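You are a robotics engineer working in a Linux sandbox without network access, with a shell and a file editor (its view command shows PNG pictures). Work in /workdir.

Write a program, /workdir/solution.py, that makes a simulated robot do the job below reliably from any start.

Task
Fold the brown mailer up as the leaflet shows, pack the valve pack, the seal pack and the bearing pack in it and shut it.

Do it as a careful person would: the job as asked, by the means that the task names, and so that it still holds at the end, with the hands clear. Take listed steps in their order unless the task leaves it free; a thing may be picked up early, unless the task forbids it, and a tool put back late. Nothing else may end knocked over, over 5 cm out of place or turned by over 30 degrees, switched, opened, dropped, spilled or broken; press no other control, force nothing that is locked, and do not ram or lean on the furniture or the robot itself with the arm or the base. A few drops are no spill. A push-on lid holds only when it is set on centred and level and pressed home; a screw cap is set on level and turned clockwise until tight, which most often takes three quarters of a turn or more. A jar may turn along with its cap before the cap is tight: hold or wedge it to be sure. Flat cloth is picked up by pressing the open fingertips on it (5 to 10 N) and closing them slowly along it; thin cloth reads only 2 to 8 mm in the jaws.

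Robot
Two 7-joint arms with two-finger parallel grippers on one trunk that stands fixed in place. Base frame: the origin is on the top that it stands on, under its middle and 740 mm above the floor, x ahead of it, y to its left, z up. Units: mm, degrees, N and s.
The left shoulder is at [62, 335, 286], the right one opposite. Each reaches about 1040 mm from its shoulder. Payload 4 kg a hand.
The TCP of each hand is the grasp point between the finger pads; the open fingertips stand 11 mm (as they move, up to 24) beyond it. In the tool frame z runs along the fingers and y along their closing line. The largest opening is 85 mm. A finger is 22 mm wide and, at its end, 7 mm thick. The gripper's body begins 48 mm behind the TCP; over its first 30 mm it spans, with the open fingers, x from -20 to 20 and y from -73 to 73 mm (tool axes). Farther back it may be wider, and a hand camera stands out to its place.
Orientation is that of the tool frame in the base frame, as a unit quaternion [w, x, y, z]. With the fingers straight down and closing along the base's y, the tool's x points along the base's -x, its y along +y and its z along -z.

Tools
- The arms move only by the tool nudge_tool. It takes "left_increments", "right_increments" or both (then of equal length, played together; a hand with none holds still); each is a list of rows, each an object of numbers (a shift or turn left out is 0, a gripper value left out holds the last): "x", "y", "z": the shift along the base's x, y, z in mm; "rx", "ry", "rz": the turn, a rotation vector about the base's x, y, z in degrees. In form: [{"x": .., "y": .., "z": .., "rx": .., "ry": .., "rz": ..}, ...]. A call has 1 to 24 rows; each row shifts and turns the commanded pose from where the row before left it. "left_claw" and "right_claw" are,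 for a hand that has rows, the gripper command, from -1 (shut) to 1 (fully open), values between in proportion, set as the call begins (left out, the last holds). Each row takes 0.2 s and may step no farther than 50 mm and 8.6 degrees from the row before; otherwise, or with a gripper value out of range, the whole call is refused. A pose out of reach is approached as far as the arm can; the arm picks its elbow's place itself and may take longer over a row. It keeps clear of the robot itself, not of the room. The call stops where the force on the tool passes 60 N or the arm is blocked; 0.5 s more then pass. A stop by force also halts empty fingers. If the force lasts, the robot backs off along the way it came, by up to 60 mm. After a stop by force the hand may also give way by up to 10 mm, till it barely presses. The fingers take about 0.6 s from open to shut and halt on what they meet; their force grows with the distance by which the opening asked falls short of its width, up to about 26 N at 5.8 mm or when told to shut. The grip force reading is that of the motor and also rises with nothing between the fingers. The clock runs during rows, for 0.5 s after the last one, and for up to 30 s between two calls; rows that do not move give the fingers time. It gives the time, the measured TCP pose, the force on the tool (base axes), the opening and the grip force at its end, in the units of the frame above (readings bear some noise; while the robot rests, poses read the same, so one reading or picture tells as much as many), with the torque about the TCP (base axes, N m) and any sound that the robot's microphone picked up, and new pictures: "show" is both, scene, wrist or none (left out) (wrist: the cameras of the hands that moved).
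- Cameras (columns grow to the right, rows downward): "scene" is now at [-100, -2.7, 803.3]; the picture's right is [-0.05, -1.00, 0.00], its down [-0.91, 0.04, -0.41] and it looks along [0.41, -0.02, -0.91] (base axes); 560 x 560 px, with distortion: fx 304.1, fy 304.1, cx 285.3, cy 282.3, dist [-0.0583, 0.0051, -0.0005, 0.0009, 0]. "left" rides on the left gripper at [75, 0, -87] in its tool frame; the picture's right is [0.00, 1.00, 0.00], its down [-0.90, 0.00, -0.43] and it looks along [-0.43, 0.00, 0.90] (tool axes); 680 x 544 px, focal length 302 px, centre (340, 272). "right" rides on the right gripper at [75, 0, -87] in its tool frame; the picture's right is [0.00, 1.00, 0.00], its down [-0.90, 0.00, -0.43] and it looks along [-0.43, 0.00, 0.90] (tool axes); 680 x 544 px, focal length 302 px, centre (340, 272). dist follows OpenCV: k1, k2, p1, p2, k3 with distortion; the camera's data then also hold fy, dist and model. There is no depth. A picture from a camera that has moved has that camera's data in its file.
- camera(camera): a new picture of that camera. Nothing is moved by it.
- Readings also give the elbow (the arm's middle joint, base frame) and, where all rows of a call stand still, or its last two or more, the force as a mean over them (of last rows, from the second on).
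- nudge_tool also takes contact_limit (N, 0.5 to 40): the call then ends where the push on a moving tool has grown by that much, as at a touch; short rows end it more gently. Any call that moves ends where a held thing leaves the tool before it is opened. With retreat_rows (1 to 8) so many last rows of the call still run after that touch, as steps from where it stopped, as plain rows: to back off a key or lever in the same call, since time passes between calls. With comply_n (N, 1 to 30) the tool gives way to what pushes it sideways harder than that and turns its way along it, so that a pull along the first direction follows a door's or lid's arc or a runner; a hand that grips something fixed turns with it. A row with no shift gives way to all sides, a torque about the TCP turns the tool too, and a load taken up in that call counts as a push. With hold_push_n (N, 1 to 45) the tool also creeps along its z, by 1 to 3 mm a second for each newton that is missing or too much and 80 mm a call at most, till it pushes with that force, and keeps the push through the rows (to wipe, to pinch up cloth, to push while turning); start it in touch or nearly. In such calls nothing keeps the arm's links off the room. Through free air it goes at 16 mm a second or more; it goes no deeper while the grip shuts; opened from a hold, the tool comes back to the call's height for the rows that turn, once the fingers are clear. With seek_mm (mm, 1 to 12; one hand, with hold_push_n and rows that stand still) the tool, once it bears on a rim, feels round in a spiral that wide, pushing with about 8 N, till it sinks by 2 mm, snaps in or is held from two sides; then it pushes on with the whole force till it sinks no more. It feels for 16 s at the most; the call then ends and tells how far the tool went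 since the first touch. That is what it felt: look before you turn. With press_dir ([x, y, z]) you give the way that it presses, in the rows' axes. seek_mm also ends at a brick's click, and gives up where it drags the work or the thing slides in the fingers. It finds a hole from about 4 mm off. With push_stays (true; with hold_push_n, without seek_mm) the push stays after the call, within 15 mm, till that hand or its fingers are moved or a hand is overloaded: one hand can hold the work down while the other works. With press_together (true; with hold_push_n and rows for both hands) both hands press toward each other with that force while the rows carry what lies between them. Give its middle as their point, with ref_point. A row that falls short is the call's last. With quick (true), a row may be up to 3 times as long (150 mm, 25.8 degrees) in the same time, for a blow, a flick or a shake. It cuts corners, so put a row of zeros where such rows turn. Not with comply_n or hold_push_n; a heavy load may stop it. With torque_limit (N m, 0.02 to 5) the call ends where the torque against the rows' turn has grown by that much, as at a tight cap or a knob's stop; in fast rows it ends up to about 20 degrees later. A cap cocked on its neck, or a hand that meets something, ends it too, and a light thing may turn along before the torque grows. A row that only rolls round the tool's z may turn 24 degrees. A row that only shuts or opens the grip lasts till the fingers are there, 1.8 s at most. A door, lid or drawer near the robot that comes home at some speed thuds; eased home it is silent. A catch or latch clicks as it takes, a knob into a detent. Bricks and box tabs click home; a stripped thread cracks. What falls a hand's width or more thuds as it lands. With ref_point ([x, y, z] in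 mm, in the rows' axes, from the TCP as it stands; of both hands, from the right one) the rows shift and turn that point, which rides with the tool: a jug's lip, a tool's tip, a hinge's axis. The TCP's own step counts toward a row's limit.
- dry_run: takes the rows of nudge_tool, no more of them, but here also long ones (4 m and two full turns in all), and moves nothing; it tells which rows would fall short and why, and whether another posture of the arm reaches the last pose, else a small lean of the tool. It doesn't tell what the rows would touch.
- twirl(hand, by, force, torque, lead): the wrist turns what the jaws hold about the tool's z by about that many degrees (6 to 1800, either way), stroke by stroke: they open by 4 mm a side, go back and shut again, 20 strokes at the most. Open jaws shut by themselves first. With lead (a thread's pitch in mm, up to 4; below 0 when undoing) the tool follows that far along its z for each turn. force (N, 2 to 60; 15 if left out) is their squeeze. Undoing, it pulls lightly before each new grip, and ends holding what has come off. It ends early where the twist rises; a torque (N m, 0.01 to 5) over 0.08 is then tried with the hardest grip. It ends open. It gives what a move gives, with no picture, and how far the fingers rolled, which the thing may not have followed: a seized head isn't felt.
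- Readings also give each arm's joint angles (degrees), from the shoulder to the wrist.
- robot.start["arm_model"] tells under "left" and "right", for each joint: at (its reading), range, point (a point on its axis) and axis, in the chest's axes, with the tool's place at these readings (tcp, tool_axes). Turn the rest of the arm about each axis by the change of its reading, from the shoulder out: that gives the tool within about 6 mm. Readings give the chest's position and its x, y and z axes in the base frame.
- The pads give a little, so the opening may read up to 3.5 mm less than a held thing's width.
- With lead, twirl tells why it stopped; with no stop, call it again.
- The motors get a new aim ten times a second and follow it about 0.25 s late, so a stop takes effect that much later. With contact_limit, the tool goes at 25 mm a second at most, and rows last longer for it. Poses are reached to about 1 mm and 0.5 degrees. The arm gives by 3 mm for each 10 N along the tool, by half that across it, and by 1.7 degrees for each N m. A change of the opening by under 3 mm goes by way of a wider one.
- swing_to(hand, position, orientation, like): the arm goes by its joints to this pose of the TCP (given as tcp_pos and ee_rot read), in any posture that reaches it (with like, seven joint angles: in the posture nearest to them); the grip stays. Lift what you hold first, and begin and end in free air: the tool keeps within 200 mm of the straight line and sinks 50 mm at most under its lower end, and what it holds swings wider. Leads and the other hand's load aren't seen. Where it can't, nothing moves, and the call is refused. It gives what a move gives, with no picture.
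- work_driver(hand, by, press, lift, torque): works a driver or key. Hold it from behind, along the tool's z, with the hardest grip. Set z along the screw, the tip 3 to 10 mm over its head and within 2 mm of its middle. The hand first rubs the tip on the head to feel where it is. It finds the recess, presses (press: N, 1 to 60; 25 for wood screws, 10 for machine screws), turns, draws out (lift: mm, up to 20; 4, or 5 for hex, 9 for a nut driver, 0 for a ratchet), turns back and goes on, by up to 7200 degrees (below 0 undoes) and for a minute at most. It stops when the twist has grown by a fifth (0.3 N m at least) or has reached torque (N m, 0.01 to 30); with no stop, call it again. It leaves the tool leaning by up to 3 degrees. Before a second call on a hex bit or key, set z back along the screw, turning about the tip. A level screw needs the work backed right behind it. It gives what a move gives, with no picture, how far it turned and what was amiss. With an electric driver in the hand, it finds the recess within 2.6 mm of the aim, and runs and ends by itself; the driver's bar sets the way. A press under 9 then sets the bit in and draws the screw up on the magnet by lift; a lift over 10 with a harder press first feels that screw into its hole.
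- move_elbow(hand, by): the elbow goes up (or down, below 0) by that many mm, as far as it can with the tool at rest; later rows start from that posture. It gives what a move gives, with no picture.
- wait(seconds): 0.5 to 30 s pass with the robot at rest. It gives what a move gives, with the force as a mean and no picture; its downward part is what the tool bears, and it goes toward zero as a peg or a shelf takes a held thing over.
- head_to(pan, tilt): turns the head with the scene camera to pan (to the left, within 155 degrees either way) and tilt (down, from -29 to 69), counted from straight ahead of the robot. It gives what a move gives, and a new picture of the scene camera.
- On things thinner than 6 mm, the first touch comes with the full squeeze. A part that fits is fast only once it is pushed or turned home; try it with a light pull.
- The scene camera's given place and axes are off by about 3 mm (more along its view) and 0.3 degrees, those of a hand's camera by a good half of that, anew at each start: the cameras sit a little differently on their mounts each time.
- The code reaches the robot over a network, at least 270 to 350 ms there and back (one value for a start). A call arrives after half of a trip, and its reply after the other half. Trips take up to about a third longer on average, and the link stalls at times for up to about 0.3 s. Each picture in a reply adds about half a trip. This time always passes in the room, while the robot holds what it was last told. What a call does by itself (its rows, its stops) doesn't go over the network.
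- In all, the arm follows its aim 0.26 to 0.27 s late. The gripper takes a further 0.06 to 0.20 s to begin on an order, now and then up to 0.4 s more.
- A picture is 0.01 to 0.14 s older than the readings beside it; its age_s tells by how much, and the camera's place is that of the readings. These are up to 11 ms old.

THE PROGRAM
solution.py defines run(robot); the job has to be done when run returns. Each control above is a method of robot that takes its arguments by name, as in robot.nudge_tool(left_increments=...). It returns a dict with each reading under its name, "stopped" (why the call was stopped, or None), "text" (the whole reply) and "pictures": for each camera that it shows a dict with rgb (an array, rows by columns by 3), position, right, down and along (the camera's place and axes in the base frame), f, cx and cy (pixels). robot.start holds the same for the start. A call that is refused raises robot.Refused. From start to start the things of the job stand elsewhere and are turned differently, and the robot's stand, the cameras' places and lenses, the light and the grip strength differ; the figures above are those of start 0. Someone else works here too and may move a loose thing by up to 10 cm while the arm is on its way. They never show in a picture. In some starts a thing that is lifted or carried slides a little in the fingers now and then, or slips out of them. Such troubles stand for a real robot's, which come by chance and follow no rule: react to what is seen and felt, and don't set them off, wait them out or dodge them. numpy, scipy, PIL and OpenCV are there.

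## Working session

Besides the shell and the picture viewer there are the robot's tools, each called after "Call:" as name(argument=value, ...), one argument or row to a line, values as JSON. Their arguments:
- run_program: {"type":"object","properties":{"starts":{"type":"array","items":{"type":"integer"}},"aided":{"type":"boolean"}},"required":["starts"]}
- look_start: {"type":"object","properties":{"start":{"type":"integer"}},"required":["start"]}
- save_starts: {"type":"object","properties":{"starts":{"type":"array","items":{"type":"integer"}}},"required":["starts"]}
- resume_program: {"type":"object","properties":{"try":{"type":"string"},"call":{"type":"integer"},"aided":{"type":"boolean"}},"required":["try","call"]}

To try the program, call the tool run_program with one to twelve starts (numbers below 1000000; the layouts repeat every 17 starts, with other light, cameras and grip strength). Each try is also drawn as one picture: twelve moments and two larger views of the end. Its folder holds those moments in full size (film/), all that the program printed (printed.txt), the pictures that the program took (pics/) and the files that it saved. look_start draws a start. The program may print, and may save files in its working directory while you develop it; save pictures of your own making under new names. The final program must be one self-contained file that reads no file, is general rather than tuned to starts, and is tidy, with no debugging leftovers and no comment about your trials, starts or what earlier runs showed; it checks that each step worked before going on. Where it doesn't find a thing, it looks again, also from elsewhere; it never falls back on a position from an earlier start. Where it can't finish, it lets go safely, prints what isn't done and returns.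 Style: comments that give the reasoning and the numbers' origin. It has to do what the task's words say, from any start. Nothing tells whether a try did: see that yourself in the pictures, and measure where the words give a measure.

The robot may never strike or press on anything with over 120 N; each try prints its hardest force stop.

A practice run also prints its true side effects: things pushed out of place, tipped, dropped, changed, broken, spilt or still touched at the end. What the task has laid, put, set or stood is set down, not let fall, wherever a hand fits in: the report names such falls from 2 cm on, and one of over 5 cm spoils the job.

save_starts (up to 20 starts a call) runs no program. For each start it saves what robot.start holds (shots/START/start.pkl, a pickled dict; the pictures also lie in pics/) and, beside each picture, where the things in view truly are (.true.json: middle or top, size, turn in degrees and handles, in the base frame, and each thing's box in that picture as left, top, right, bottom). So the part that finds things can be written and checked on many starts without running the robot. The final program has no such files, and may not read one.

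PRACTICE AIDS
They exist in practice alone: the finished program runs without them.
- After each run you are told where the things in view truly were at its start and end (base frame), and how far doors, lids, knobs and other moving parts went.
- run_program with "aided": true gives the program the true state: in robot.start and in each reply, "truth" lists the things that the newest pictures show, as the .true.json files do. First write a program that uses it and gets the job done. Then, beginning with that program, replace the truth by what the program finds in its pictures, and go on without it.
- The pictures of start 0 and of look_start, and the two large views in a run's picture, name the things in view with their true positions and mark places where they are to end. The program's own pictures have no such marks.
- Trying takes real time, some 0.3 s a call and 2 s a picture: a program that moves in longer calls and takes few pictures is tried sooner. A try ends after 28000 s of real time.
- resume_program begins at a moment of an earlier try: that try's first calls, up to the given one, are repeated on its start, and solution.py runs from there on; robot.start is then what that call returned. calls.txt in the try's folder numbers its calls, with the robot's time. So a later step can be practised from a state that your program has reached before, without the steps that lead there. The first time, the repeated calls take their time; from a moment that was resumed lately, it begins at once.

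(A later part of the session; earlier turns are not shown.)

Call:
run_program(
  starts=[17,18,19,20,21,22,23,24,25],
)

```text
start 17: the program ran to its end; ended at 18 s after 6 calls; force stops 0; side effects: none; picture: runs/047_start17/film.png
truly, at the start (base frame, mm): brown mailer middle [254.0, -21.0, 2.0], turned 81.0 degrees; valve pack middle [294.0, -363.0, 10.0], turned 155.0 degrees; brown mailer inside top [250.0, -20.0, 3.0], turned 81.0 degrees; seal pack middle [110.0, -218.0, 9.0], turned 10.0 degrees; bearing pack middle [166.0, 316.0, 9.0], turned 117.0 degrees; brown mailer right front ear middle [370.0, 98.0, 2.0], turned to -0.0 degrees (shut 90.0, open 0.0); brown mailer left front ear middle [330.0, -168.0, 2.0], turned to -0.0 degrees (shut 90.0, open 0.0); brown mailer front wall middle [351.0, -35.0, 2.0], turned to 0.0 degrees (shut 90.0, open 0.0); brown mailer left inner wall middle [223.0, -228.0, 2.0], turned to 0.0 degrees (shut 90.0, open 0.0); brown mailer left wall top middle [228.0, -194.0, 2.0], turned to 0.0 degrees (shut 90.0, open 0.0); brown mailer left outer wall middle [233.0, -159.0, 2.0], turned to 0.0 degrees (shut 90.0, open 0.0); brown mailer right outer wall middle [275.0, 118.0, 2.0], turned to 0.0 degrees (shut 90.0, open 0.0); brown mailer right wall top middle [280.0, 152.0, 2.0], turned to 0.0 degrees (shut 90.0, open 0.0); brown mailer right inner wall middle [285.0, 186.0, 2.0], turned to 0.0 degrees (shut 90.0, open 0.0)
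truly, at the end (base frame, mm): brown mailer middle [254.0, -21.0, 2.0], turned 81.0 degrees; valve pack middle [294.0, -363.0, 10.0], turned 155.0 degrees; brown mailer inside top [250.0, -20.0, 3.0], turned 81.0 degrees; seal pack middle [110.0, -218.0, 9.0], turned 10.0 degrees; bearing pack middle [166.0, 316.0, 9.0], turned 117.0 degrees; brown mailer right front ear middle [370.0, 98.0, 2.0], turned to -0.0 degrees (shut 90.0, open 0.0); brown mailer left front ear middle [330.0, -168.0, 2.0], turned to -0.0 degrees (shut 90.0, open 0.0); brown mailer front wall middle [351.0, -35.0, 2.0], turned to 0.0 degrees (shut 90.0, open 0.0); brown mailer left inner wall middle [223.0, -228.0, 2.0], turned to 0.0 degrees (shut 90.0, open 0.0); brown mailer left wall top middle [228.0, -194.0, 2.0], turned to 0.0 degrees (shut 90.0, open 0.0); brown mailer left outer wall middle [233.0, -159.0, 2.0], turned to 0.0 degrees (shut 90.0, open 0.0); brown mailer right outer wall middle [275.0, 118.0, 2.0], turned to 0.0 degrees (shut 90.0, open 0.0); brown mailer right wall top middle [280.0, 152.0, 2.0], turned to 0.0 degrees (shut 90.0, open 0.0); brown mailer right inner wall middle [285.0, 186.0, 2.0], turned to 0.0 degrees (shut 90.0, open 0.0)
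truly, parts that move: brown mailer right front ear turns from 90 (shut) to 0 (open) degrees: -0 at the start, -0 to -0 on the way, -0 at the end; brown mailer left front ear turns from 90 (shut) to 0 (open) degrees: -0 at the start, -0 to -0 on the way, -0 at the end; brown mailer front wall turns from 90 (shut) to 0 (open) degrees: 0 at the start, 0 to 0 on the way, 0 at the end; brown mailer left inner wall turns from 90 (shut) to 0 (open) degrees: 0 at the start, 0 to 0 on the way, 0 at the end; brown mailer left wall top turns from 90 (shut) to 0 (open) degrees: 0 at the start, 0 to 0 on the way, 0 at the end; brown mailer left outer wall turns from 90 (shut) to 0 (open) degrees: 0 at the start, 0 to 0 on the way, 0 at the end; brown mailer right outer wall turns from 90 (shut) to 0 (open) degrees: 0 at the start, 0 to 0 on the way, 0 at the end; brown mailer right wall top turns from 90 (shut) to 0 (open) degrees: 0 at the start, 0 to 0 on the way, 0 at the end
valv [293.0, -363.0, 155.0] 0.78; seal [110.0, -218.0, 10.0] 0.66; bear [165.0, 317.0, 117.0] 0.67; 
box [252.9 -20.6  81.5] table [22. -3.] [710. 400.] 90 foot 130 t 18.1 cpu 11
[[-10, 2, -22, -1, 13, 1, -8], [-7, 0, -8, 0, 2, 0, -1]]

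start 18: the program ran to its end; ended at 38 s after 11 calls; force stops 0; side effects: none; picture: runs/047_start18/film.png
truly, at the start (base frame, mm): brown mailer middle [286.0, 82.0, 2.0], turned 69.0 degrees; valve pack middle [308.0, -263.0, 10.0], turned 145.0 degrees; brown mailer inside top [282.0, 84.0, 3.0], turned 69.0 degrees; seal pack middle [124.0, -247.0, 9.0], turned -170.0 degrees; bearing pack middle [226.0, 462.0, 9.0], turned -44.0 degrees; brown mailer left front ear middle [327.0, -79.0, 2.0], turned to -0.0 degrees (shut 90.0, open 0.0); brown mailer front wall middle [377.0, 46.0, 2.0], turned to 0.0 degrees (shut 90.0, open 0.0); brown mailer right inner wall middle [363.0, 277.0, 2.0], turned to 0.0 degrees (shut 90.0, open 0.0); brown mailer right front ear middle [426.0, 172.0, 2.0], turned to -0.0 degrees (shut 90.0, open 0.0); brown mailer right wall top middle [350.0, 245.0, 2.0], turned to 0.0 degrees (shut 90.0, open 0.0); brown mailer right outer wall middle [337.0, 213.0, 2.0], turned to 0.0 degrees (shut 90.0, open 0.0); brown mailer left outer wall middle [235.0, -48.0, 2.0], turned to 0.0 degrees (shut 90.0, open 0.0); brown mailer left wall top middle [222.0, -80.0, 2.0], turned to 0.0 degrees (shut 90.0, open 0.0); brown mailer left inner wall middle [210.0, -112.0, 2.0], turned to 0.0 degrees (shut 90.0, open 0.0); brown mailer right back ear middle [246.0, 243.0, 2.0], turned to 0.0 degrees (shut 90.0, open 0.0); brown mailer left back ear middle [147.0, -8.0, 2.0], turned to 0.0 degrees (shut 90.0, open 0.0)
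truly, at the end (base frame, mm): brown mailer middle [286.0, 82.0, 2.0], turned 69.0 degrees; valve pack middle [308.0, -263.0, 10.0], turned 145.0 degrees; brown mailer inside top [282.0, 84.0, 3.0], turned 69.0 degrees; seal pack middle [124.0, -247.0, 9.0], turned -170.0 degrees; bearing pack middle [226.0, 462.0, 9.0], turned -44.0 degrees; brown mailer right inner wall middle [363.0, 277.0, 2.0], turned to 0.0 degrees (shut 90.0, open 0.0); brown mailer left front ear middle [327.0, -79.0, 2.0], turned to -0.0 degrees (shut 90.0, open 0.0); brown mailer right wall top middle [350.0, 245.0, 2.0], turned to 0.0 degrees (shut 90.0, open 0.0); brown mailer right outer wall middle [337.0, 213.0, 2.0], turned to 0.0 degrees (shut 90.0, open 0.0); brown mailer front wall middle [377.0, 46.0, 2.0], turned to 0.0 degrees (shut 90.0, open 0.0); brown mailer right front ear middle [426.0, 172.0, 2.0], turned to -0.0 degrees (shut 90.0, open 0.0); brown mailer right back ear middle [246.0, 243.0, 2.0], turned to 0.0 degrees (shut 90.0, open 0.0); brown mailer left outer wall middle [235.0, -48.0, 2.0], turned to 0.0 degrees (shut 90.0, open 0.0); brown mailer left wall top middle [222.0, -80.0, 2.0], turned to 0.0 degrees (shut 90.0, open 0.0); brown mailer left inner wall middle [210.0, -112.0, 2.0], turned to 0.0 degrees (shut 90.0, open 0.0); brown mailer right lid wing middle [148.0, 266.0, 2.0], turned to 0.0 degrees (shut 90.0, open 0.0)
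truly, parts that move: brown mailer left front ear turns from 90 (shut) to 0 (open) degrees: -0 at the start, -0 to -0 on the way, -0 at the end; brown mailer front wall turns from 90 (shut) to 0 (open) degrees: 0 at the start, 0 to 0 on the way, 0 at the end; brown mailer right inner wall turns from 90 (shut) to 0 (open) degrees: 0 at the start, 0 to 0 on the way, 0 at the end; brown mailer right front ear turns from 90 (shut) to 0 (open) degrees: -0 at the start, -0 to -0 on the way, -0 at the end; brown mailer right wall top turns from 90 (shut) to 0 (open) degrees: 0 at the start, 0 to 0 on the way, 0 at the end; brown mailer right outer wall turns from 90 (shut) to 0 (open) degrees: 0 at the start, 0 to 0 on the way, 0 at the end; brown mailer left outer wall turns from 90 (shut) to 0 (open) degrees: 0 at the start, 0 to 0 on the way, 0 at the end; brown mailer left wall top turns from 90 (shut) to 0 (open) degrees: 0 at the start, 0 to 0 on the way, 0 at the end
valv [309.0, -262.0, 146.0] 0.76; seal [125.0, -248.0, 9.0] 0.68; bear None 0.19; bear [223.0, 463.0, 136.0] 0.79; 
box [286.9  82.5  68.5] table [76. 50.] [710. 400.] 90 foot 156 t 38.0 cpu 10
[[18, 0, 20, 0, -2, 0, 3], [-1, 0, -1, 0, 0, 0, 0]]

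start 19: the program ran to its end; ended at 19 s after 6 calls; force stops 0; side effects: none; picture: runs/047_start19/film.png
truly, at the start (base frame, mm): brown mailer middle [258.0, -68.0, 2.0], turned 55.0 degrees; valve pack middle [274.0, -342.0, 10.0], turned -24.0 degrees; brown mailer inside top [255.0, -65.0, 3.0], turned 55.0 degrees; seal pack middle [16.0, -231.0, 9.0], turned -80.0 degrees; bearing pack middle [165.0, 264.0, 9.0], turned 178.0 degrees; brown mailer right front ear middle [415.0, -12.0, 2.0], turned to -0.0 degrees (shut 90.0, open 0.0); brown mailer right outer wall middle [338.0, 47.0, 2.0], turned to 0.0 degrees (shut 90.0, open 0.0); brown mailer right wall top middle [358.0, 76.0, 2.0], turned to 0.0 degrees (shut 90.0, open 0.0); brown mailer right inner wall middle [378.0, 104.0, 2.0], turned to 0.0 degrees (shut 90.0, open 0.0); brown mailer front wall middle [339.0, -123.0, 2.0], turned to 0.0 degrees (shut 90.0, open 0.0); brown mailer right back ear middle [256.0, 98.0, 2.0], turned to 0.0 degrees (shut 90.0, open 0.0); brown mailer back wall middle [178.0, -12.0, 2.0], turned to -0.0 degrees (shut 90.0, open 0.0); brown mailer left front ear middle [261.0, -233.0, 2.0], turned to -0.0 degrees (shut 90.0, open 0.0); brown mailer right lid wing middle [166.0, 143.0, 2.0], turned to 0.0 degrees (shut 90.0, open 0.0); brown mailer left outer wall middle [179.0, -183.0, 2.0], turned to 0.0 degrees (shut 90.0, open 0.0); brown mailer lid middle [99.0, 43.0, 2.0], turned to -0.0 degrees (shut 90.0, open 0.0)
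truly, at the end (base frame, mm): brown mailer middle [258.0, -68.0, 2.0], turned 55.0 degrees; valve pack middle [274.0, -342.0, 10.0], turned -24.0 degrees; brown mailer inside top [255.0, -65.0, 3.0], turned 55.0 degrees; seal pack middle [16.0, -231.0, 9.0], turned -80.0 degrees; bearing pack middle [165.0, 264.0, 9.0], turned 178.0 degrees; brown mailer right front ear middle [415.0, -12.0, 2.0], turned to -0.0 degrees (shut 90.0, open 0.0); brown mailer right outer wall middle [338.0, 47.0, 2.0], turned to 0.0 degrees (shut 90.0, open 0.0); brown mailer right wall top middle [358.0, 76.0, 2.0], turned to 0.0 degrees (shut 90.0, open 0.0); brown mailer right inner wall middle [378.0, 104.0, 2.0], turned to 0.0 degrees (shut 90.0, open 0.0); brown mailer front wall middle [339.0, -123.0, 2.0], turned to 0.0 degrees (shut 90.0, open 0.0); brown mailer right back ear middle [256.0, 98.0, 2.0], turned to 0.0 degrees (shut 90.0, open 0.0); brown mailer back wall middle [178.0, -12.0, 2.0], turned to -0.0 degrees (shut 90.0, open 0.0); brown mailer left front ear middle [261.0, -233.0, 2.0], turned to -0.0 degrees (shut 90.0, open 0.0); brown mailer right lid wing middle [166.0, 143.0, 2.0], turned to 0.0 degrees (shut 90.0, open 0.0); brown mailer left outer wall middle [179.0, -183.0, 2.0], turned to 0.0 degrees (shut 90.0, open 0.0); brown mailer lid middle [99.0, 43.0, 2.0], turned to -0.0 degrees (shut 90.0, open 0.0)
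truly, parts that move: brown mailer right front ear turns from 90 (shut) to 0 (open) degrees: -0 at the start, -0 to -0 on the way, -0 at the end; brown mailer right outer wall turns from 90 (shut) to 0 (open) degrees: 0 at the start, 0 to 0 on the way, 0 at the end; brown mailer right wall top turns from 90 (shut) to 0 (open) degrees: 0 at the start, 0 to 0 on the way, 0 at the end; brown mailer right inner wall turns from 90 (shut) to 0 (open) degrees: 0 at the start, 0 to 0 on the way, 0 at the end; brown mailer front wall turns from 90 (shut) to 0 (open) degrees: 0 at the start, 0 to 0 on the way, 0 at the end; brown mailer right back ear turns from 90 (shut) to 0 (open) degrees: 0 at the start, 0 to 0 on the way, 0 at the end; brown mailer back wall turns from 90 (shut) to 0 (open) degrees: -0 at the start, -0 to -0 on the way, -0 at the end; brown mailer left front ear turns from 90 (shut) to 0 (open) degrees: -0 at the start, -0 to -0 on the way, -0 at the end
valv [275.0, -342.0, 157.0] 0.78; seal [17.0, -231.0, 101.0] 0.69; bear [164.0, 263.0, 0.0] 0.65; 
box [258.8 -67.4  55.3] table [  25. -102.] [708. 402.] 90 foot 119 t 18.9 cpu 12
[[6, 0, 8, 0, -4, 0, 3], [2, 0, 2, 0, 0, 0, 1]]

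start 20: the program ran to its end; ended at 38 s after 9 calls; force stops 0; side effects: none; picture: runs/047_start20/film.png
truly, at the start (base frame, mm): brown mailer middle [221.0, 333.0, 2.0], turned 111.0 degrees; valve pack middle [210.0, -64.0, 10.0], turned 154.0 degrees; brown mailer inside top [218.0, 331.0, 3.0], turned 111.0 degrees; seal pack middle [130.0, 55.0, 9.0], turned 161.0 degrees; bearing pack middle [66.0, 654.0, 9.0], turned 27.0 degrees; brown mailer right front ear middle [262.0, 493.0, 2.0], turned to -0.0 degrees (shut 90.0, open 0.0); brown mailer left inner wall middle [297.0, 138.0, 2.0], turned to 0.0 degrees (shut 90.0, open 0.0); brown mailer left wall top middle [285.0, 170.0, 2.0], turned to 0.0 degrees (shut 90.0, open 0.0); brown mailer front wall middle [312.0, 368.0, 2.0], turned to 0.0 degrees (shut 90.0, open 0.0); brown mailer left outer wall middle [272.0, 202.0, 2.0], turned to 0.0 degrees (shut 90.0, open 0.0); brown mailer left front ear middle [360.0, 242.0, 2.0], turned to -0.0 degrees (shut 90.0, open 0.0); brown mailer left back ear middle [180.0, 172.0, 2.0], turned to 0.0 degrees (shut 90.0, open 0.0); brown mailer left lid wing middle [83.0, 149.0, 2.0], turned to 0.0 degrees (shut 90.0, open 0.0)
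truly, at the end (base frame, mm): brown mailer middle [221.0, 333.0, 2.0], turned 111.0 degrees; valve pack middle [210.0, -64.0, 10.0], turned 154.0 degrees; brown mailer inside top [218.0, 331.0, 3.0], turned 111.0 degrees; seal pack middle [130.0, 55.0, 9.0], turned 161.0 degrees; bearing pack middle [66.0, 654.0, 9.0], turned 27.0 degrees; brown mailer front wall middle [312.0, 368.0, 2.0], turned to 0.0 degrees (shut 90.0, open 0.0); brown mailer left front ear middle [360.0, 242.0, 2.0], turned to -0.0 degrees (shut 90.0, open 0.0); brown mailer left outer wall middle [272.0, 202.0, 2.0], turned to 0.0 degrees (shut 90.0, open 0.0); brown mailer left wall top middle [285.0, 170.0, 2.0], turned to 0.0 degrees (shut 90.0, open 0.0); brown mailer right front ear middle [262.0, 493.0, 2.0], turned to -0.0 degrees (shut 90.0, open 0.0); brown mailer left inner wall middle [297.0, 138.0, 2.0], turned to 0.0 degrees (shut 90.0, open 0.0); brown mailer right outer wall middle [170.0, 463.0, 2.0], turned to 0.0 degrees (shut 90.0, open 0.0); brown mailer back wall middle [130.0, 297.0, 2.0], turned to -0.0 degrees (shut 90.0, open 0.0); brown mailer left back ear middle [180.0, 172.0, 2.0], turned to 0.0 degrees (shut 90.0, open 0.0); brown mailer right wall top middle [158.0, 495.0, 2.0], turned to 0.0 degrees (shut 90.0, open 0.0); brown mailer right inner wall middle [145.0, 527.0, 2.0], turned to 0.0 degrees (shut 90.0, open 0.0)
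truly, parts that move: brown mailer right front ear turns from 90 (shut) to 0 (open) degrees: -0 at the start, -0 to -0 on the way, -0 at the end; brown mailer left inner wall turns from 90 (shut) to 0 (open) degrees: 0 at the start, 0 to 0 on the way, 0 at the end; brown mailer left wall top turns from 90 (shut) to 0 (open) degrees: 0 at the start, 0 to 0 on the way, 0 at the end; brown mailer front wall turns from 90 (shut) to 0 (open) degrees: 0 at the start, 0 to 0 on the way, 0 at the end; brown mailer left outer wall turns from 90 (shut) to 0 (open) degrees: 0 at the start, 0 to 0 on the way, 0 at the end; brown mailer left front ear turns from 90 (shut) to 0 (open) degrees: -0 at the start, -0 to -0 on the way, -0 at the end; brown mailer left back ear turns from 90 (shut) to 0 (open) degrees: 0 at the start, 0 to 0 on the way, 0 at the end; brown mailer left lid wing turns from 90 (shut) to 0 (open) degrees: 0 at the start, 0 to 0 on the way, 0 at the end
valv [212.0, -64.0, -27.0] 0.75; seal [133.0, 55.0, 161.0] 0.49; bear [66.0, 654.0, 28.0] 0.69; seal [130.0, 57.0, 163.0] 0.72; 
box [221.7 333.3 111.5] table [ 22. 300.] [706. 398.] 90 foot 104 t 37.2 cpu 12
[[-15, 1, -17, 0, 2, 0, -2], [0, 0, 1, 0, 0, 0, 0]]

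start 21: the program ran to its end; ended at 20 s after 7 calls; force stops 0; side effects: none; picture: runs/047_start21/film.png
truly, at the start (base frame, mm): brown mailer middle [187.0, 92.0, 2.0], turned 100.0 degrees; valve pack middle [141.0, -209.0, 10.0], turned -161.0 degrees; brown mailer inside top [183.0, 92.0, 3.0], turned 100.0 degrees; seal pack middle [201.0, -358.0, 9.0], turned -116.0 degrees; bearing pack middle [213.0, 423.0, 9.0], turned -112.0 degrees; brown mailer left front ear middle [305.0, -24.0, 2.0], turned to -0.0 degrees (shut 90.0, open 0.0); brown mailer left inner wall middle [222.0, -114.0, 2.0], turned to 0.0 degrees (shut 90.0, open 0.0); brown mailer left wall top middle [216.0, -80.0, 2.0], turned to 0.0 degrees (shut 90.0, open 0.0); brown mailer left outer wall middle [211.0, -46.0, 2.0], turned to 0.0 degrees (shut 90.0, open 0.0); brown mailer right front ear middle [260.0, 241.0, 2.0], turned to -0.0 degrees (shut 90.0, open 0.0); brown mailer front wall middle [283.0, 109.0, 2.0], turned to 0.0 degrees (shut 90.0, open 0.0); brown mailer left back ear middle [114.0, -57.0, 2.0], turned to 0.0 degrees (shut 90.0, open 0.0); brown mailer right outer wall middle [163.0, 230.0, 2.0], turned to 0.0 degrees (shut 90.0, open 0.0); brown mailer right wall top middle [158.0, 265.0, 2.0], turned to 0.0 degrees (shut 90.0, open 0.0); brown mailer right inner wall middle [152.0, 298.0, 2.0], turned to 0.0 degrees (shut 90.0, open 0.0)
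truly, at the end (base frame, mm): brown mailer middle [187.0, 92.0, 2.0], turned 100.0 degrees; valve pack middle [141.0, -209.0, 10.0], turned -161.0 degrees; brown mailer inside top [183.0, 92.0, 3.0], turned 100.0 degrees; seal pack middle [201.0, -358.0, 9.0], turned -116.0 degrees; bearing pack middle [213.0, 423.0, 9.0], turned -112.0 degrees; brown mailer left front ear middle [305.0, -24.0, 2.0], turned to -0.0 degrees (shut 90.0, open 0.0); brown mailer left inner wall middle [222.0, -114.0, 2.0], turned to 0.0 degrees (shut 90.0, open 0.0); brown mailer left wall top middle [216.0, -80.0, 2.0], turned to 0.0 degrees (shut 90.0, open 0.0); brown mailer left outer wall middle [211.0, -46.0, 2.0], turned to 0.0 degrees (shut 90.0, open 0.0); brown mailer right front ear middle [260.0, 241.0, 2.0], turned to -0.0 degrees (shut 90.0, open 0.0); brown mailer front wall middle [283.0, 109.0, 2.0], turned to 0.0 degrees (shut 90.0, open 0.0); brown mailer left back ear middle [114.0, -57.0, 2.0], turned to 0.0 degrees (shut 90.0, open 0.0); brown mailer right outer wall middle [163.0, 230.0, 2.0], turned to 0.0 degrees (shut 90.0, open 0.0); brown mailer right wall top middle [158.0, 265.0, 2.0], turned to 0.0 degrees (shut 90.0, open 0.0); brown mailer right inner wall middle [152.0, 298.0, 2.0], turned to 0.0 degrees (shut 90.0, open 0.0)
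truly, parts that move: brown mailer left front ear turns from 90 (shut) to 0 (open) degrees: -0 at the start, -0 to -0 on the way, -0 at the end; brown mailer left inner wall turns from 90 (shut) to 0 (open) degrees: 0 at the start, 0 to 0 on the way, 0 at the end; brown mailer left wall top turns from 90 (shut) to 0 (open) degrees: 0 at the start, 0 to 0 on the way, 0 at the end; brown mailer left outer wall turns from 90 (shut) to 0 (open) degrees: 0 at the start, 0 to 0 on the way, 0 at the end; brown mailer right front ear turns from 90 (shut) to 0 (open) degrees: -0 at the start, -0 to -0 on the way, -0 at the end; brown mailer front wall turns from 90 (shut) to 0 (open) degrees: 0 at the start, 0 to 0 on the way, 0 at the end; brown mailer left back ear turns from 90 (shut) to 0 (open) degrees: 0 at the start, 0 to 0 on the way, 0 at the end; brown mailer right outer wall turns from 90 (shut) to 0 (open) degrees: 0 at the start, 0 to 0 on the way, 0 at the end
valv [142.0, -209.0, 19.0] 0.74; seal [203.0, -359.0, 62.0] 0.68; bear [215.0, 423.0, 64.0] 0.64; 
box [187.5  92.9  99.8] table [-24.  50.] [702. 396.] 90 foot 120 t 19.5 cpu 12
[[-1, 0, -2, 0, 1, 0, -1], [-1, 0, -1, 0, 0, 0, 0]]

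start 22: the program ran to its end; ended at 17 s after 6 calls; force stops 0; side effects: none; picture: runs/047_start22/film.png
truly, at the start (base frame, mm): brown mailer middle [253.0, 398.0, 2.0], turned -160.0 degrees; valve pack middle [508.0, 626.0, 10.0], turned -87.0 degrees; brown mailer inside top [254.0, 394.0, 3.0], turned -160.0 degrees; seal pack middle [574.0, 382.0, 9.0], turned -91.0 degrees; bearing pack middle [90.0, 158.0, 9.0], turned 1.0 degrees; brown mailer left inner wall middle [450.0, 469.0, 2.0], turned to 0.0 degrees (shut 90.0, open 0.0); brown mailer left wall top middle [417.0, 457.0, 2.0], turned to 0.0 degrees (shut 90.0, open 0.0); leaflet middle [526.0, 15.0, 133.0], turned -129.0 degrees; brown mailer left outer wall middle [385.0, 445.0, 2.0], turned to 0.0 degrees (shut 90.0, open 0.0); brown mailer left front ear middle [347.0, 535.0, 2.0], turned to -0.0 degrees (shut 90.0, open 0.0); brown mailer left back ear middle [413.0, 353.0, 2.0], turned to 0.0 degrees (shut 90.0, open 0.0); brown mailer tuck flap middle [351.0, 128.0, 2.0], turned to -0.0 degrees (shut 90.0, open 0.0); brown mailer lid middle [319.0, 215.0, 2.0], turned to -0.0 degrees (shut 90.0, open 0.0); brown mailer left lid wing middle [433.0, 254.0, 2.0], turned to 0.0 degrees (shut 90.0, open 0.0); brown mailer front wall middle [220.0, 490.0, 2.0], turned to 0.0 degrees (shut 90.0, open 0.0); brown mailer right lid wing middle [206.0, 173.0, 2.0], turned to 0.0 degrees (shut 90.0, open 0.0)
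truly, at the end (base frame, mm): brown mailer middle [253.0, 398.0, 2.0], turned -160.0 degrees; valve pack middle [508.0, 626.0, 10.0], turned -87.0 degrees; brown mailer inside top [254.0, 394.0, 3.0], turned -160.0 degrees; seal pack middle [574.0, 382.0, 9.0], turned -91.0 degrees; bearing pack middle [90.0, 158.0, 9.0], turned 1.0 degrees; brown mailer left inner wall middle [450.0, 469.0, 2.0], turned to 0.0 degrees (shut 90.0, open 0.0); brown mailer left wall top middle [417.0, 457.0, 2.0], turned to 0.0 degrees (shut 90.0, open 0.0); leaflet middle [526.0, 15.0, 133.0], turned -129.0 degrees; brown mailer left outer wall middle [385.0, 445.0, 2.0], turned to 0.0 degrees (shut 90.0, open 0.0); brown mailer left front ear middle [347.0, 535.0, 2.0], turned to -0.0 degrees (shut 90.0, open 0.0); brown mailer left back ear middle [413.0, 353.0, 2.0], turned to 0.0 degrees (shut 90.0, open 0.0); brown mailer tuck flap middle [351.0, 128.0, 2.0], turned to -0.0 degrees (shut 90.0, open 0.0); brown mailer lid middle [319.0, 215.0, 2.0], turned to -0.0 degrees (shut 90.0, open 0.0); brown mailer left lid wing middle [433.0, 254.0, 2.0], turned to 0.0 degrees (shut 90.0, open 0.0); brown mailer front wall middle [220.0, 490.0, 2.0], turned to 0.0 degrees (shut 90.0, open 0.0); brown mailer right lid wing middle [206.0, 173.0, 2.0], turned to 0.0 degrees (shut 90.0, open 0.0)
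truly, parts that move: brown mailer left inner wall turns from 90 (shut) to 0 (open) degrees: 0 at the start, 0 to 0 on the way, 0 at the end; brown mailer left wall top turns from 90 (shut) to 0 (open) degrees: 0 at the start, 0 to 0 on the way, 0 at the end; brown mailer left outer wall turns from 90 (shut) to 0 (open) degrees: 0 at the start, 0 to 0 on the way, 0 at the end; brown mailer left front ear turns from 90 (shut) to 0 (open) degrees: -0 at the start, -0 to -0 on the way, -0 at the end; brown mailer left back ear turns from 90 (shut) to 0 (open) degrees: 0 at the start, 0 to 0 on the way, 0 at the end; brown mailer tuck flap turns from 90 (shut) to 0 (open) degrees: -0 at the start, -0 to -0 on the way, -0 at the end; brown mailer lid turns from 90 (shut) to 0 (open) degrees: -0 at the start, -0 to -0 on the way, -0 at the end; brown mailer left lid wing turns from 90 (shut) to 0 (open) degrees: 0 at the start, 0 to 0 on the way, 0 at the end
valv [507.0, 625.0, 94.0] 0.77; seal [573.0, 382.0, 88.0] 0.73; bear [89.0, 159.0, 2.0] 0.72; 
box [252.1 397.4 199.8] table [410. 230.] [709. 398.] 45 foot 137 t 17.1 cpu 12
[[0, 0, 0, 0, 0, 0, 0], [1, 0, 2, 0, -1, 0, 1]]

start 23: the program ran to its end; ended at 19 s after 6 calls; force stops 0; side effects: none; picture: runs/047_start23/film.png
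truly, at the start (base frame, mm): brown mailer middle [128.0, -138.0, 2.0], turned -92.0 degrees; valve pack middle [91.0, 211.0, 10.0], turned 97.0 degrees; brown mailer inside top [132.0, -139.0, 3.0], turned -92.0 degrees; seal pack middle [377.0, 52.0, 9.0], turned 171.0 degrees; bearing pack middle [250.0, -430.0, 9.0], turned 32.0 degrees; leaflet middle [572.0, -74.0, 133.0], turned -90.0 degrees; brown mailer right lid wing middle [320.0, -265.0, 2.0], turned to 0.0 degrees (shut 90.0, open 0.0); brown mailer tuck flap middle [415.0, -148.0, 2.0], turned to -0.0 degrees (shut 90.0, open 0.0); brown mailer right back ear middle [220.0, -276.0, 2.0], turned to 0.0 degrees (shut 90.0, open 0.0); brown mailer left lid wing middle [328.0, -24.0, 2.0], turned to 0.0 degrees (shut 90.0, open 0.0); brown mailer lid middle [322.0, -145.0, 2.0], turned to -0.0 degrees (shut 90.0, open 0.0); brown mailer right inner wall middle [121.0, -347.0, 2.0], turned to 0.0 degrees (shut 90.0, open 0.0); brown mailer right wall top middle [122.0, -313.0, 2.0], turned to 0.0 degrees (shut 90.0, open 0.0); brown mailer right outer wall middle [123.0, -278.0, 2.0], turned to 0.0 degrees (shut 90.0, open 0.0); brown mailer back wall middle [226.0, -142.0, 2.0], turned to -0.0 degrees (shut 90.0, open 0.0)
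truly, at the end (base frame, mm): brown mailer middle [128.0, -138.0, 2.0], turned -92.0 degrees; valve pack middle [91.0, 211.0, 10.0], turned 97.0 degrees; brown mailer inside top [132.0, -139.0, 3.0], turned -92.0 degrees; seal pack middle [377.0, 52.0, 9.0], turned 171.0 degrees; bearing pack middle [250.0, -430.0, 9.0], turned 32.0 degrees; leaflet middle [572.0, -74.0, 133.0], turned -90.0 degrees; brown mailer right lid wing middle [320.0, -265.0, 2.0], turned to 0.0 degrees (shut 90.0, open 0.0); brown mailer tuck flap middle [415.0, -148.0, 2.0], turned to -0.0 degrees (shut 90.0, open 0.0); brown mailer right back ear middle [220.0, -276.0, 2.0], turned to 0.0 degrees (shut 90.0, open 0.0); brown mailer left lid wing middle [328.0, -24.0, 2.0], turned to 0.0 degrees (shut 90.0, open 0.0); brown mailer lid middle [322.0, -145.0, 2.0], turned to -0.0 degrees (shut 90.0, open 0.0); brown mailer right inner wall middle [121.0, -347.0, 2.0], turned to 0.0 degrees (shut 90.0, open 0.0); brown mailer right wall top middle [122.0, -313.0, 2.0], turned to 0.0 degrees (shut 90.0, open 0.0); brown mailer right outer wall middle [123.0, -278.0, 2.0], turned to 0.0 degrees (shut 90.0, open 0.0); brown mailer back wall middle [226.0, -142.0, 2.0], turned to -0.0 degrees (shut 90.0, open 0.0)
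truly, parts that move: brown mailer right lid wing turns from 90 (shut) to 0 (open) degrees: 0 at the start, 0 to 0 on the way, 0 at the end; brown mailer tuck flap turns from 90 (shut) to 0 (open) degrees: -0 at the start, -0 to -0 on the way, -0 at the end; brown mailer right back ear turns from 90 (shut) to 0 (open) degrees: 0 at the start, 0 to 0 on the way, 0 at the end; brown mailer left lid wing turns from 90 (shut) to 0 (open) degrees: 0 at the start, 0 to 0 on the way, 0 at the end; brown mailer lid turns from 90 (shut) to 0 (open) degrees: -0 at the start, -0 to -0 on the way, -0 at the end; brown mailer right inner wall turns from 90 (shut) to 0 (open) degrees: 0 at the start, 0 to 0 on the way, 0 at the end; brown mailer right wall top turns from 90 (shut) to 0 (open) degrees: 0 at the start, 0 to 0 on the way, 0 at the end; brown mailer right outer wall turns from 90 (shut) to 0 (open) degrees: 0 at the start, 0 to 0 on the way, 0 at the end
valv [92.0, 212.0, 97.0] 0.71; seal [376.0, 52.0, -9.0] 0.77; bear [249.0, -430.0, 32.0] 0.63; 
box [ 127.5 -137.9  268.1] table [ 331. -154.] [712. 408.] 90 foot 149 t 18.2 cpu 9
[[1, 0, 4, 0, -3, 0, 1], [1, 0, 1, 0, 0, 0, 0]]

start 24: the program ran to its end; ended at 18 s after 6 calls; force stops 0; side effects: none; picture: runs/047_start24/film.png
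truly, at the start (base frame, mm): brown mailer middle [198.0, 139.0, 2.0], turned 110.0 degrees; valve pack middle [143.0, -157.0, 10.0], turned 176.0 degrees; brown mailer inside top [194.0, 137.0, 3.0], turned 110.0 degrees; seal pack middle [272.0, -175.0, 9.0], turned 134.0 degrees; bearing pack middle [249.0, 392.0, 9.0], turned -139.0 degrees; brown mailer left front ear middle [335.0, 46.0, 2.0], turned to -0.0 degrees (shut 90.0, open 0.0); brown mailer left inner wall middle [271.0, -57.0, 2.0], turned to 0.0 degrees (shut 90.0, open 0.0); brown mailer left wall top middle [259.0, -25.0, 2.0], turned to 0.0 degrees (shut 90.0, open 0.0); brown mailer left outer wall middle [247.0, 8.0, 2.0], turned to 0.0 degrees (shut 90.0, open 0.0); brown mailer front wall middle [289.0, 173.0, 2.0], turned to 0.0 degrees (shut 90.0, open 0.0); brown mailer left back ear middle [154.0, -21.0, 2.0], turned to 0.0 degrees (shut 90.0, open 0.0); brown mailer right front ear middle [241.0, 299.0, 2.0], turned to -0.0 degrees (shut 90.0, open 0.0); brown mailer back wall middle [106.0, 105.0, 2.0], turned to 0.0 degrees (shut 90.0, open 0.0); brown mailer left lid wing middle [56.0, -43.0, 2.0], turned to 0.0 degrees (shut 90.0, open 0.0); brown mailer right wall top middle [137.0, 303.0, 2.0], turned to 0.0 degrees (shut 90.0, open 0.0); brown mailer right outer wall middle [149.0, 270.0, 2.0], turned to 0.0 degrees (shut 90.0, open 0.0)
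truly, at the end (base frame, mm): brown mailer middle [198.0, 139.0, 2.0], turned 110.0 degrees; valve pack middle [143.0, -157.0, 10.0], turned 176.0 degrees; brown mailer inside top [194.0, 137.0, 3.0], turned 110.0 degrees; seal pack middle [272.0, -175.0, 9.0], turned 134.0 degrees; bearing pack middle [249.0, 392.0, 9.0], turned -139.0 degrees; brown mailer left front ear middle [335.0, 46.0, 2.0], turned to -0.0 degrees (shut 90.0, open 0.0); brown mailer left inner wall middle [271.0, -57.0, 2.0], turned to 0.0 degrees (shut 90.0, open 0.0); brown mailer left wall top middle [259.0, -25.0, 2.0], turned to 0.0 degrees (shut 90.0, open 0.0); brown mailer left outer wall middle [247.0, 8.0, 2.0], turned to 0.0 degrees (shut 90.0, open 0.0); brown mailer front wall middle [289.0, 173.0, 2.0], turned to 0.0 degrees (shut 90.0, open 0.0); brown mailer left back ear middle [154.0, -21.0, 2.0], turned to 0.0 degrees (shut 90.0, open 0.0); brown mailer right front ear middle [241.0, 299.0, 2.0], turned to -0.0 degrees (shut 90.0, open 0.0); brown mailer back wall middle [106.0, 105.0, 2.0], turned to 0.0 degrees (shut 90.0, open 0.0); brown mailer left lid wing middle [56.0, -43.0, 2.0], turned to 0.0 degrees (shut 90.0, open 0.0); brown mailer right wall top middle [137.0, 303.0, 2.0], turned to 0.0 degrees (shut 90.0, open 0.0); brown mailer right outer wall middle [149.0, 270.0, 2.0], turned to 0.0 degrees (shut 90.0, open 0.0)
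truly, parts that move: brown mailer left front ear turns from 90 (shut) to 0 (open) degrees: -0 at the start, -0 to -0 on the way, -0 at the end; brown mailer left inner wall turns from 90 (shut) to 0 (open) degrees: 0 at the start, 0 to 0 on the way, 0 at the end; brown mailer left wall top turns from 90 (shut) to 0 (open) degrees: 0 at the start, 0 to 0 on the way, 0 at the end; brown mailer left outer wall turns from 90 (shut) to 0 (open) degrees: 0 at the start, 0 to 0 on the way, 0 at the end; brown mailer front wall turns from 90 (shut) to 0 (open) degrees: 0 at the start, 0 to 0 on the way, 0 at the end; brown mailer left back ear turns from 90 (shut) to 0 (open) degrees: 0 at the start, 0 to 0 on the way, 0 at the end; brown mailer right front ear turns from 90 (shut) to 0 (open) degrees: -0 at the start, -0 to -0 on the way, -0 at the end; brown mailer back wall turns from 90 (shut) to 0 (open) degrees: 0 at the start, 0 to 0 on the way, 0 at the end
valv [143.0, -158.0, -3.0] 0.75; seal [271.0, -176.0, 134.0] 0.75; bear [247.0, 392.0, 44.0] 0.61; 
box [197.  138.4 110.4] table [16. 98.] [722. 406.] 91 foot 122 t 17.5 cpu 8
[[0, 0, 0, 0, 0, 0, 0], [-2, 0, -3, 0, 1, 0, -1]]

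start 25: the program ran to its end; ended at 20 s after 7 calls; force stops 0; side effects: none; picture: runs/047_start25/film.png
truly, at the start (base frame, mm): brown mailer middle [278.0, -13.0, 2.0], turned 74.0 degrees; valve pack middle [287.0, -349.0, 10.0], turned -115.0 degrees; brown mailer inside top [274.0, -12.0, 3.0], turned 74.0 degrees; seal pack middle [51.0, -211.0, 9.0], turned 180.0 degrees; bearing pack middle [319.0, 338.0, 9.0], turned -44.0 degrees; brown mailer right front ear middle [407.0, 91.0, 2.0], turned to -0.0 degrees (shut 90.0, open 0.0); brown mailer right outer wall middle [316.0, 122.0, 2.0], turned to 0.0 degrees (shut 90.0, open 0.0); brown mailer right wall top middle [325.0, 155.0, 2.0], turned to 0.0 degrees (shut 90.0, open 0.0); brown mailer right inner wall middle [334.0, 189.0, 2.0], turned to 0.0 degrees (shut 90.0, open 0.0); brown mailer front wall middle [372.0, -39.0, 2.0], turned to 0.0 degrees (shut 90.0, open 0.0); brown mailer left front ear middle [334.0, -169.0, 2.0], turned to -0.0 degrees (shut 90.0, open 0.0); brown mailer right back ear middle [221.0, 143.0, 2.0], turned to 0.0 degrees (shut 90.0, open 0.0); brown mailer left inner wall middle [221.0, -214.0, 2.0], turned to 0.0 degrees (shut 90.0, open 0.0); brown mailer left wall top middle [230.0, -181.0, 2.0], turned to 0.0 degrees (shut 90.0, open 0.0); brown mailer back wall middle [183.0, 14.0, 2.0], turned to -0.0 degrees (shut 90.0, open 0.0); brown mailer left outer wall middle [240.0, -148.0, 2.0], turned to 0.0 degrees (shut 90.0, open 0.0)
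truly, at the end (base frame, mm): brown mailer middle [278.0, -13.0, 2.0], turned 74.0 degrees; valve pack middle [287.0, -349.0, 10.0], turned -115.0 degrees; brown mailer inside top [274.0, -12.0, 3.0], turned 74.0 degrees; seal pack middle [51.0, -211.0, 9.0], turned 180.0 degrees; bearing pack middle [319.0, 338.0, 9.0], turned -44.0 degrees; brown mailer right front ear middle [407.0, 91.0, 2.0], turned to -0.0 degrees (shut 90.0, open 0.0); brown mailer right outer wall middle [316.0, 122.0, 2.0], turned to 0.0 degrees (shut 90.0, open 0.0); brown mailer right wall top middle [325.0, 155.0, 2.0], turned to 0.0 degrees (shut 90.0, open 0.0); brown mailer right inner wall middle [334.0, 189.0, 2.0], turned to 0.0 degrees (shut 90.0, open 0.0); brown mailer front wall middle [372.0, -39.0, 2.0], turned to 0.0 degrees (shut 90.0, open 0.0); brown mailer left front ear middle [334.0, -169.0, 2.0], turned to -0.0 degrees (shut 90.0, open 0.0); brown mailer right back ear middle [221.0, 143.0, 2.0], turned to 0.0 degrees (shut 90.0, open 0.0); brown mailer left inner wall middle [221.0, -214.0, 2.0], turned to 0.0 degrees (shut 90.0, open 0.0); brown mailer left wall top middle [230.0, -181.0, 2.0], turned to 0.0 degrees (shut 90.0, open 0.0); brown mailer back wall middle [183.0, 14.0, 2.0], turned to -0.0 degrees (shut 90.0, open 0.0); brown mailer left outer wall middle [240.0, -148.0, 2.0], turned to 0.0 degrees (shut 90.0, open 0.0)
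truly, parts that move: brown mailer right front ear turns from 90 (shut) to 0 (open) degrees: -0 at the start, -0 to -0 on the way, -0 at the end; brown mailer right outer wall turns from 90 (shut) to 0 (open) degrees: 0 at the start, 0 to 0 on the way, 0 at the end; brown mailer right wall top turns from 90 (shut) to 0 (open) degrees: 0 at the start, 0 to 0 on the way, 0 at the end; brown mailer right inner wall turns from 90 (shut) to 0 (open) degrees: 0 at the start, 0 to 0 on the way, 0 at the end; brown mailer front wall turns from 90 (shut) to 0 (open) degrees: 0 at the start, 0 to 0 on the way, 0 at the end; brown mailer left front ear turns from 90 (shut) to 0 (open) degrees: -0 at the start, -0 to -0 on the way, -0 at the end; brown mailer right back ear turns from 90 (shut) to 0 (open) degrees: 0 at the start, 0 to 0 on the way, 0 at the end; brown mailer left inner wall turns from 90 (shut) to 0 (open) degrees: 0 at the start, 0 to 0 on the way, 0 at the end
valv [287.0, -348.0, 65.0] 0.78; seal [51.0, -210.0, 0.0] 0.66; bear [320.0, 339.0, 134.0] 0.59; 
box [277.1 -11.9  74.3] table [22.  0.] [712. 402.] 90 foot 134 t 19.9 cpu 14
[[-1, 0, -1, 0, 0, 0, 0], [-4, 0, -5, 0, 1, 0, -1]]
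```

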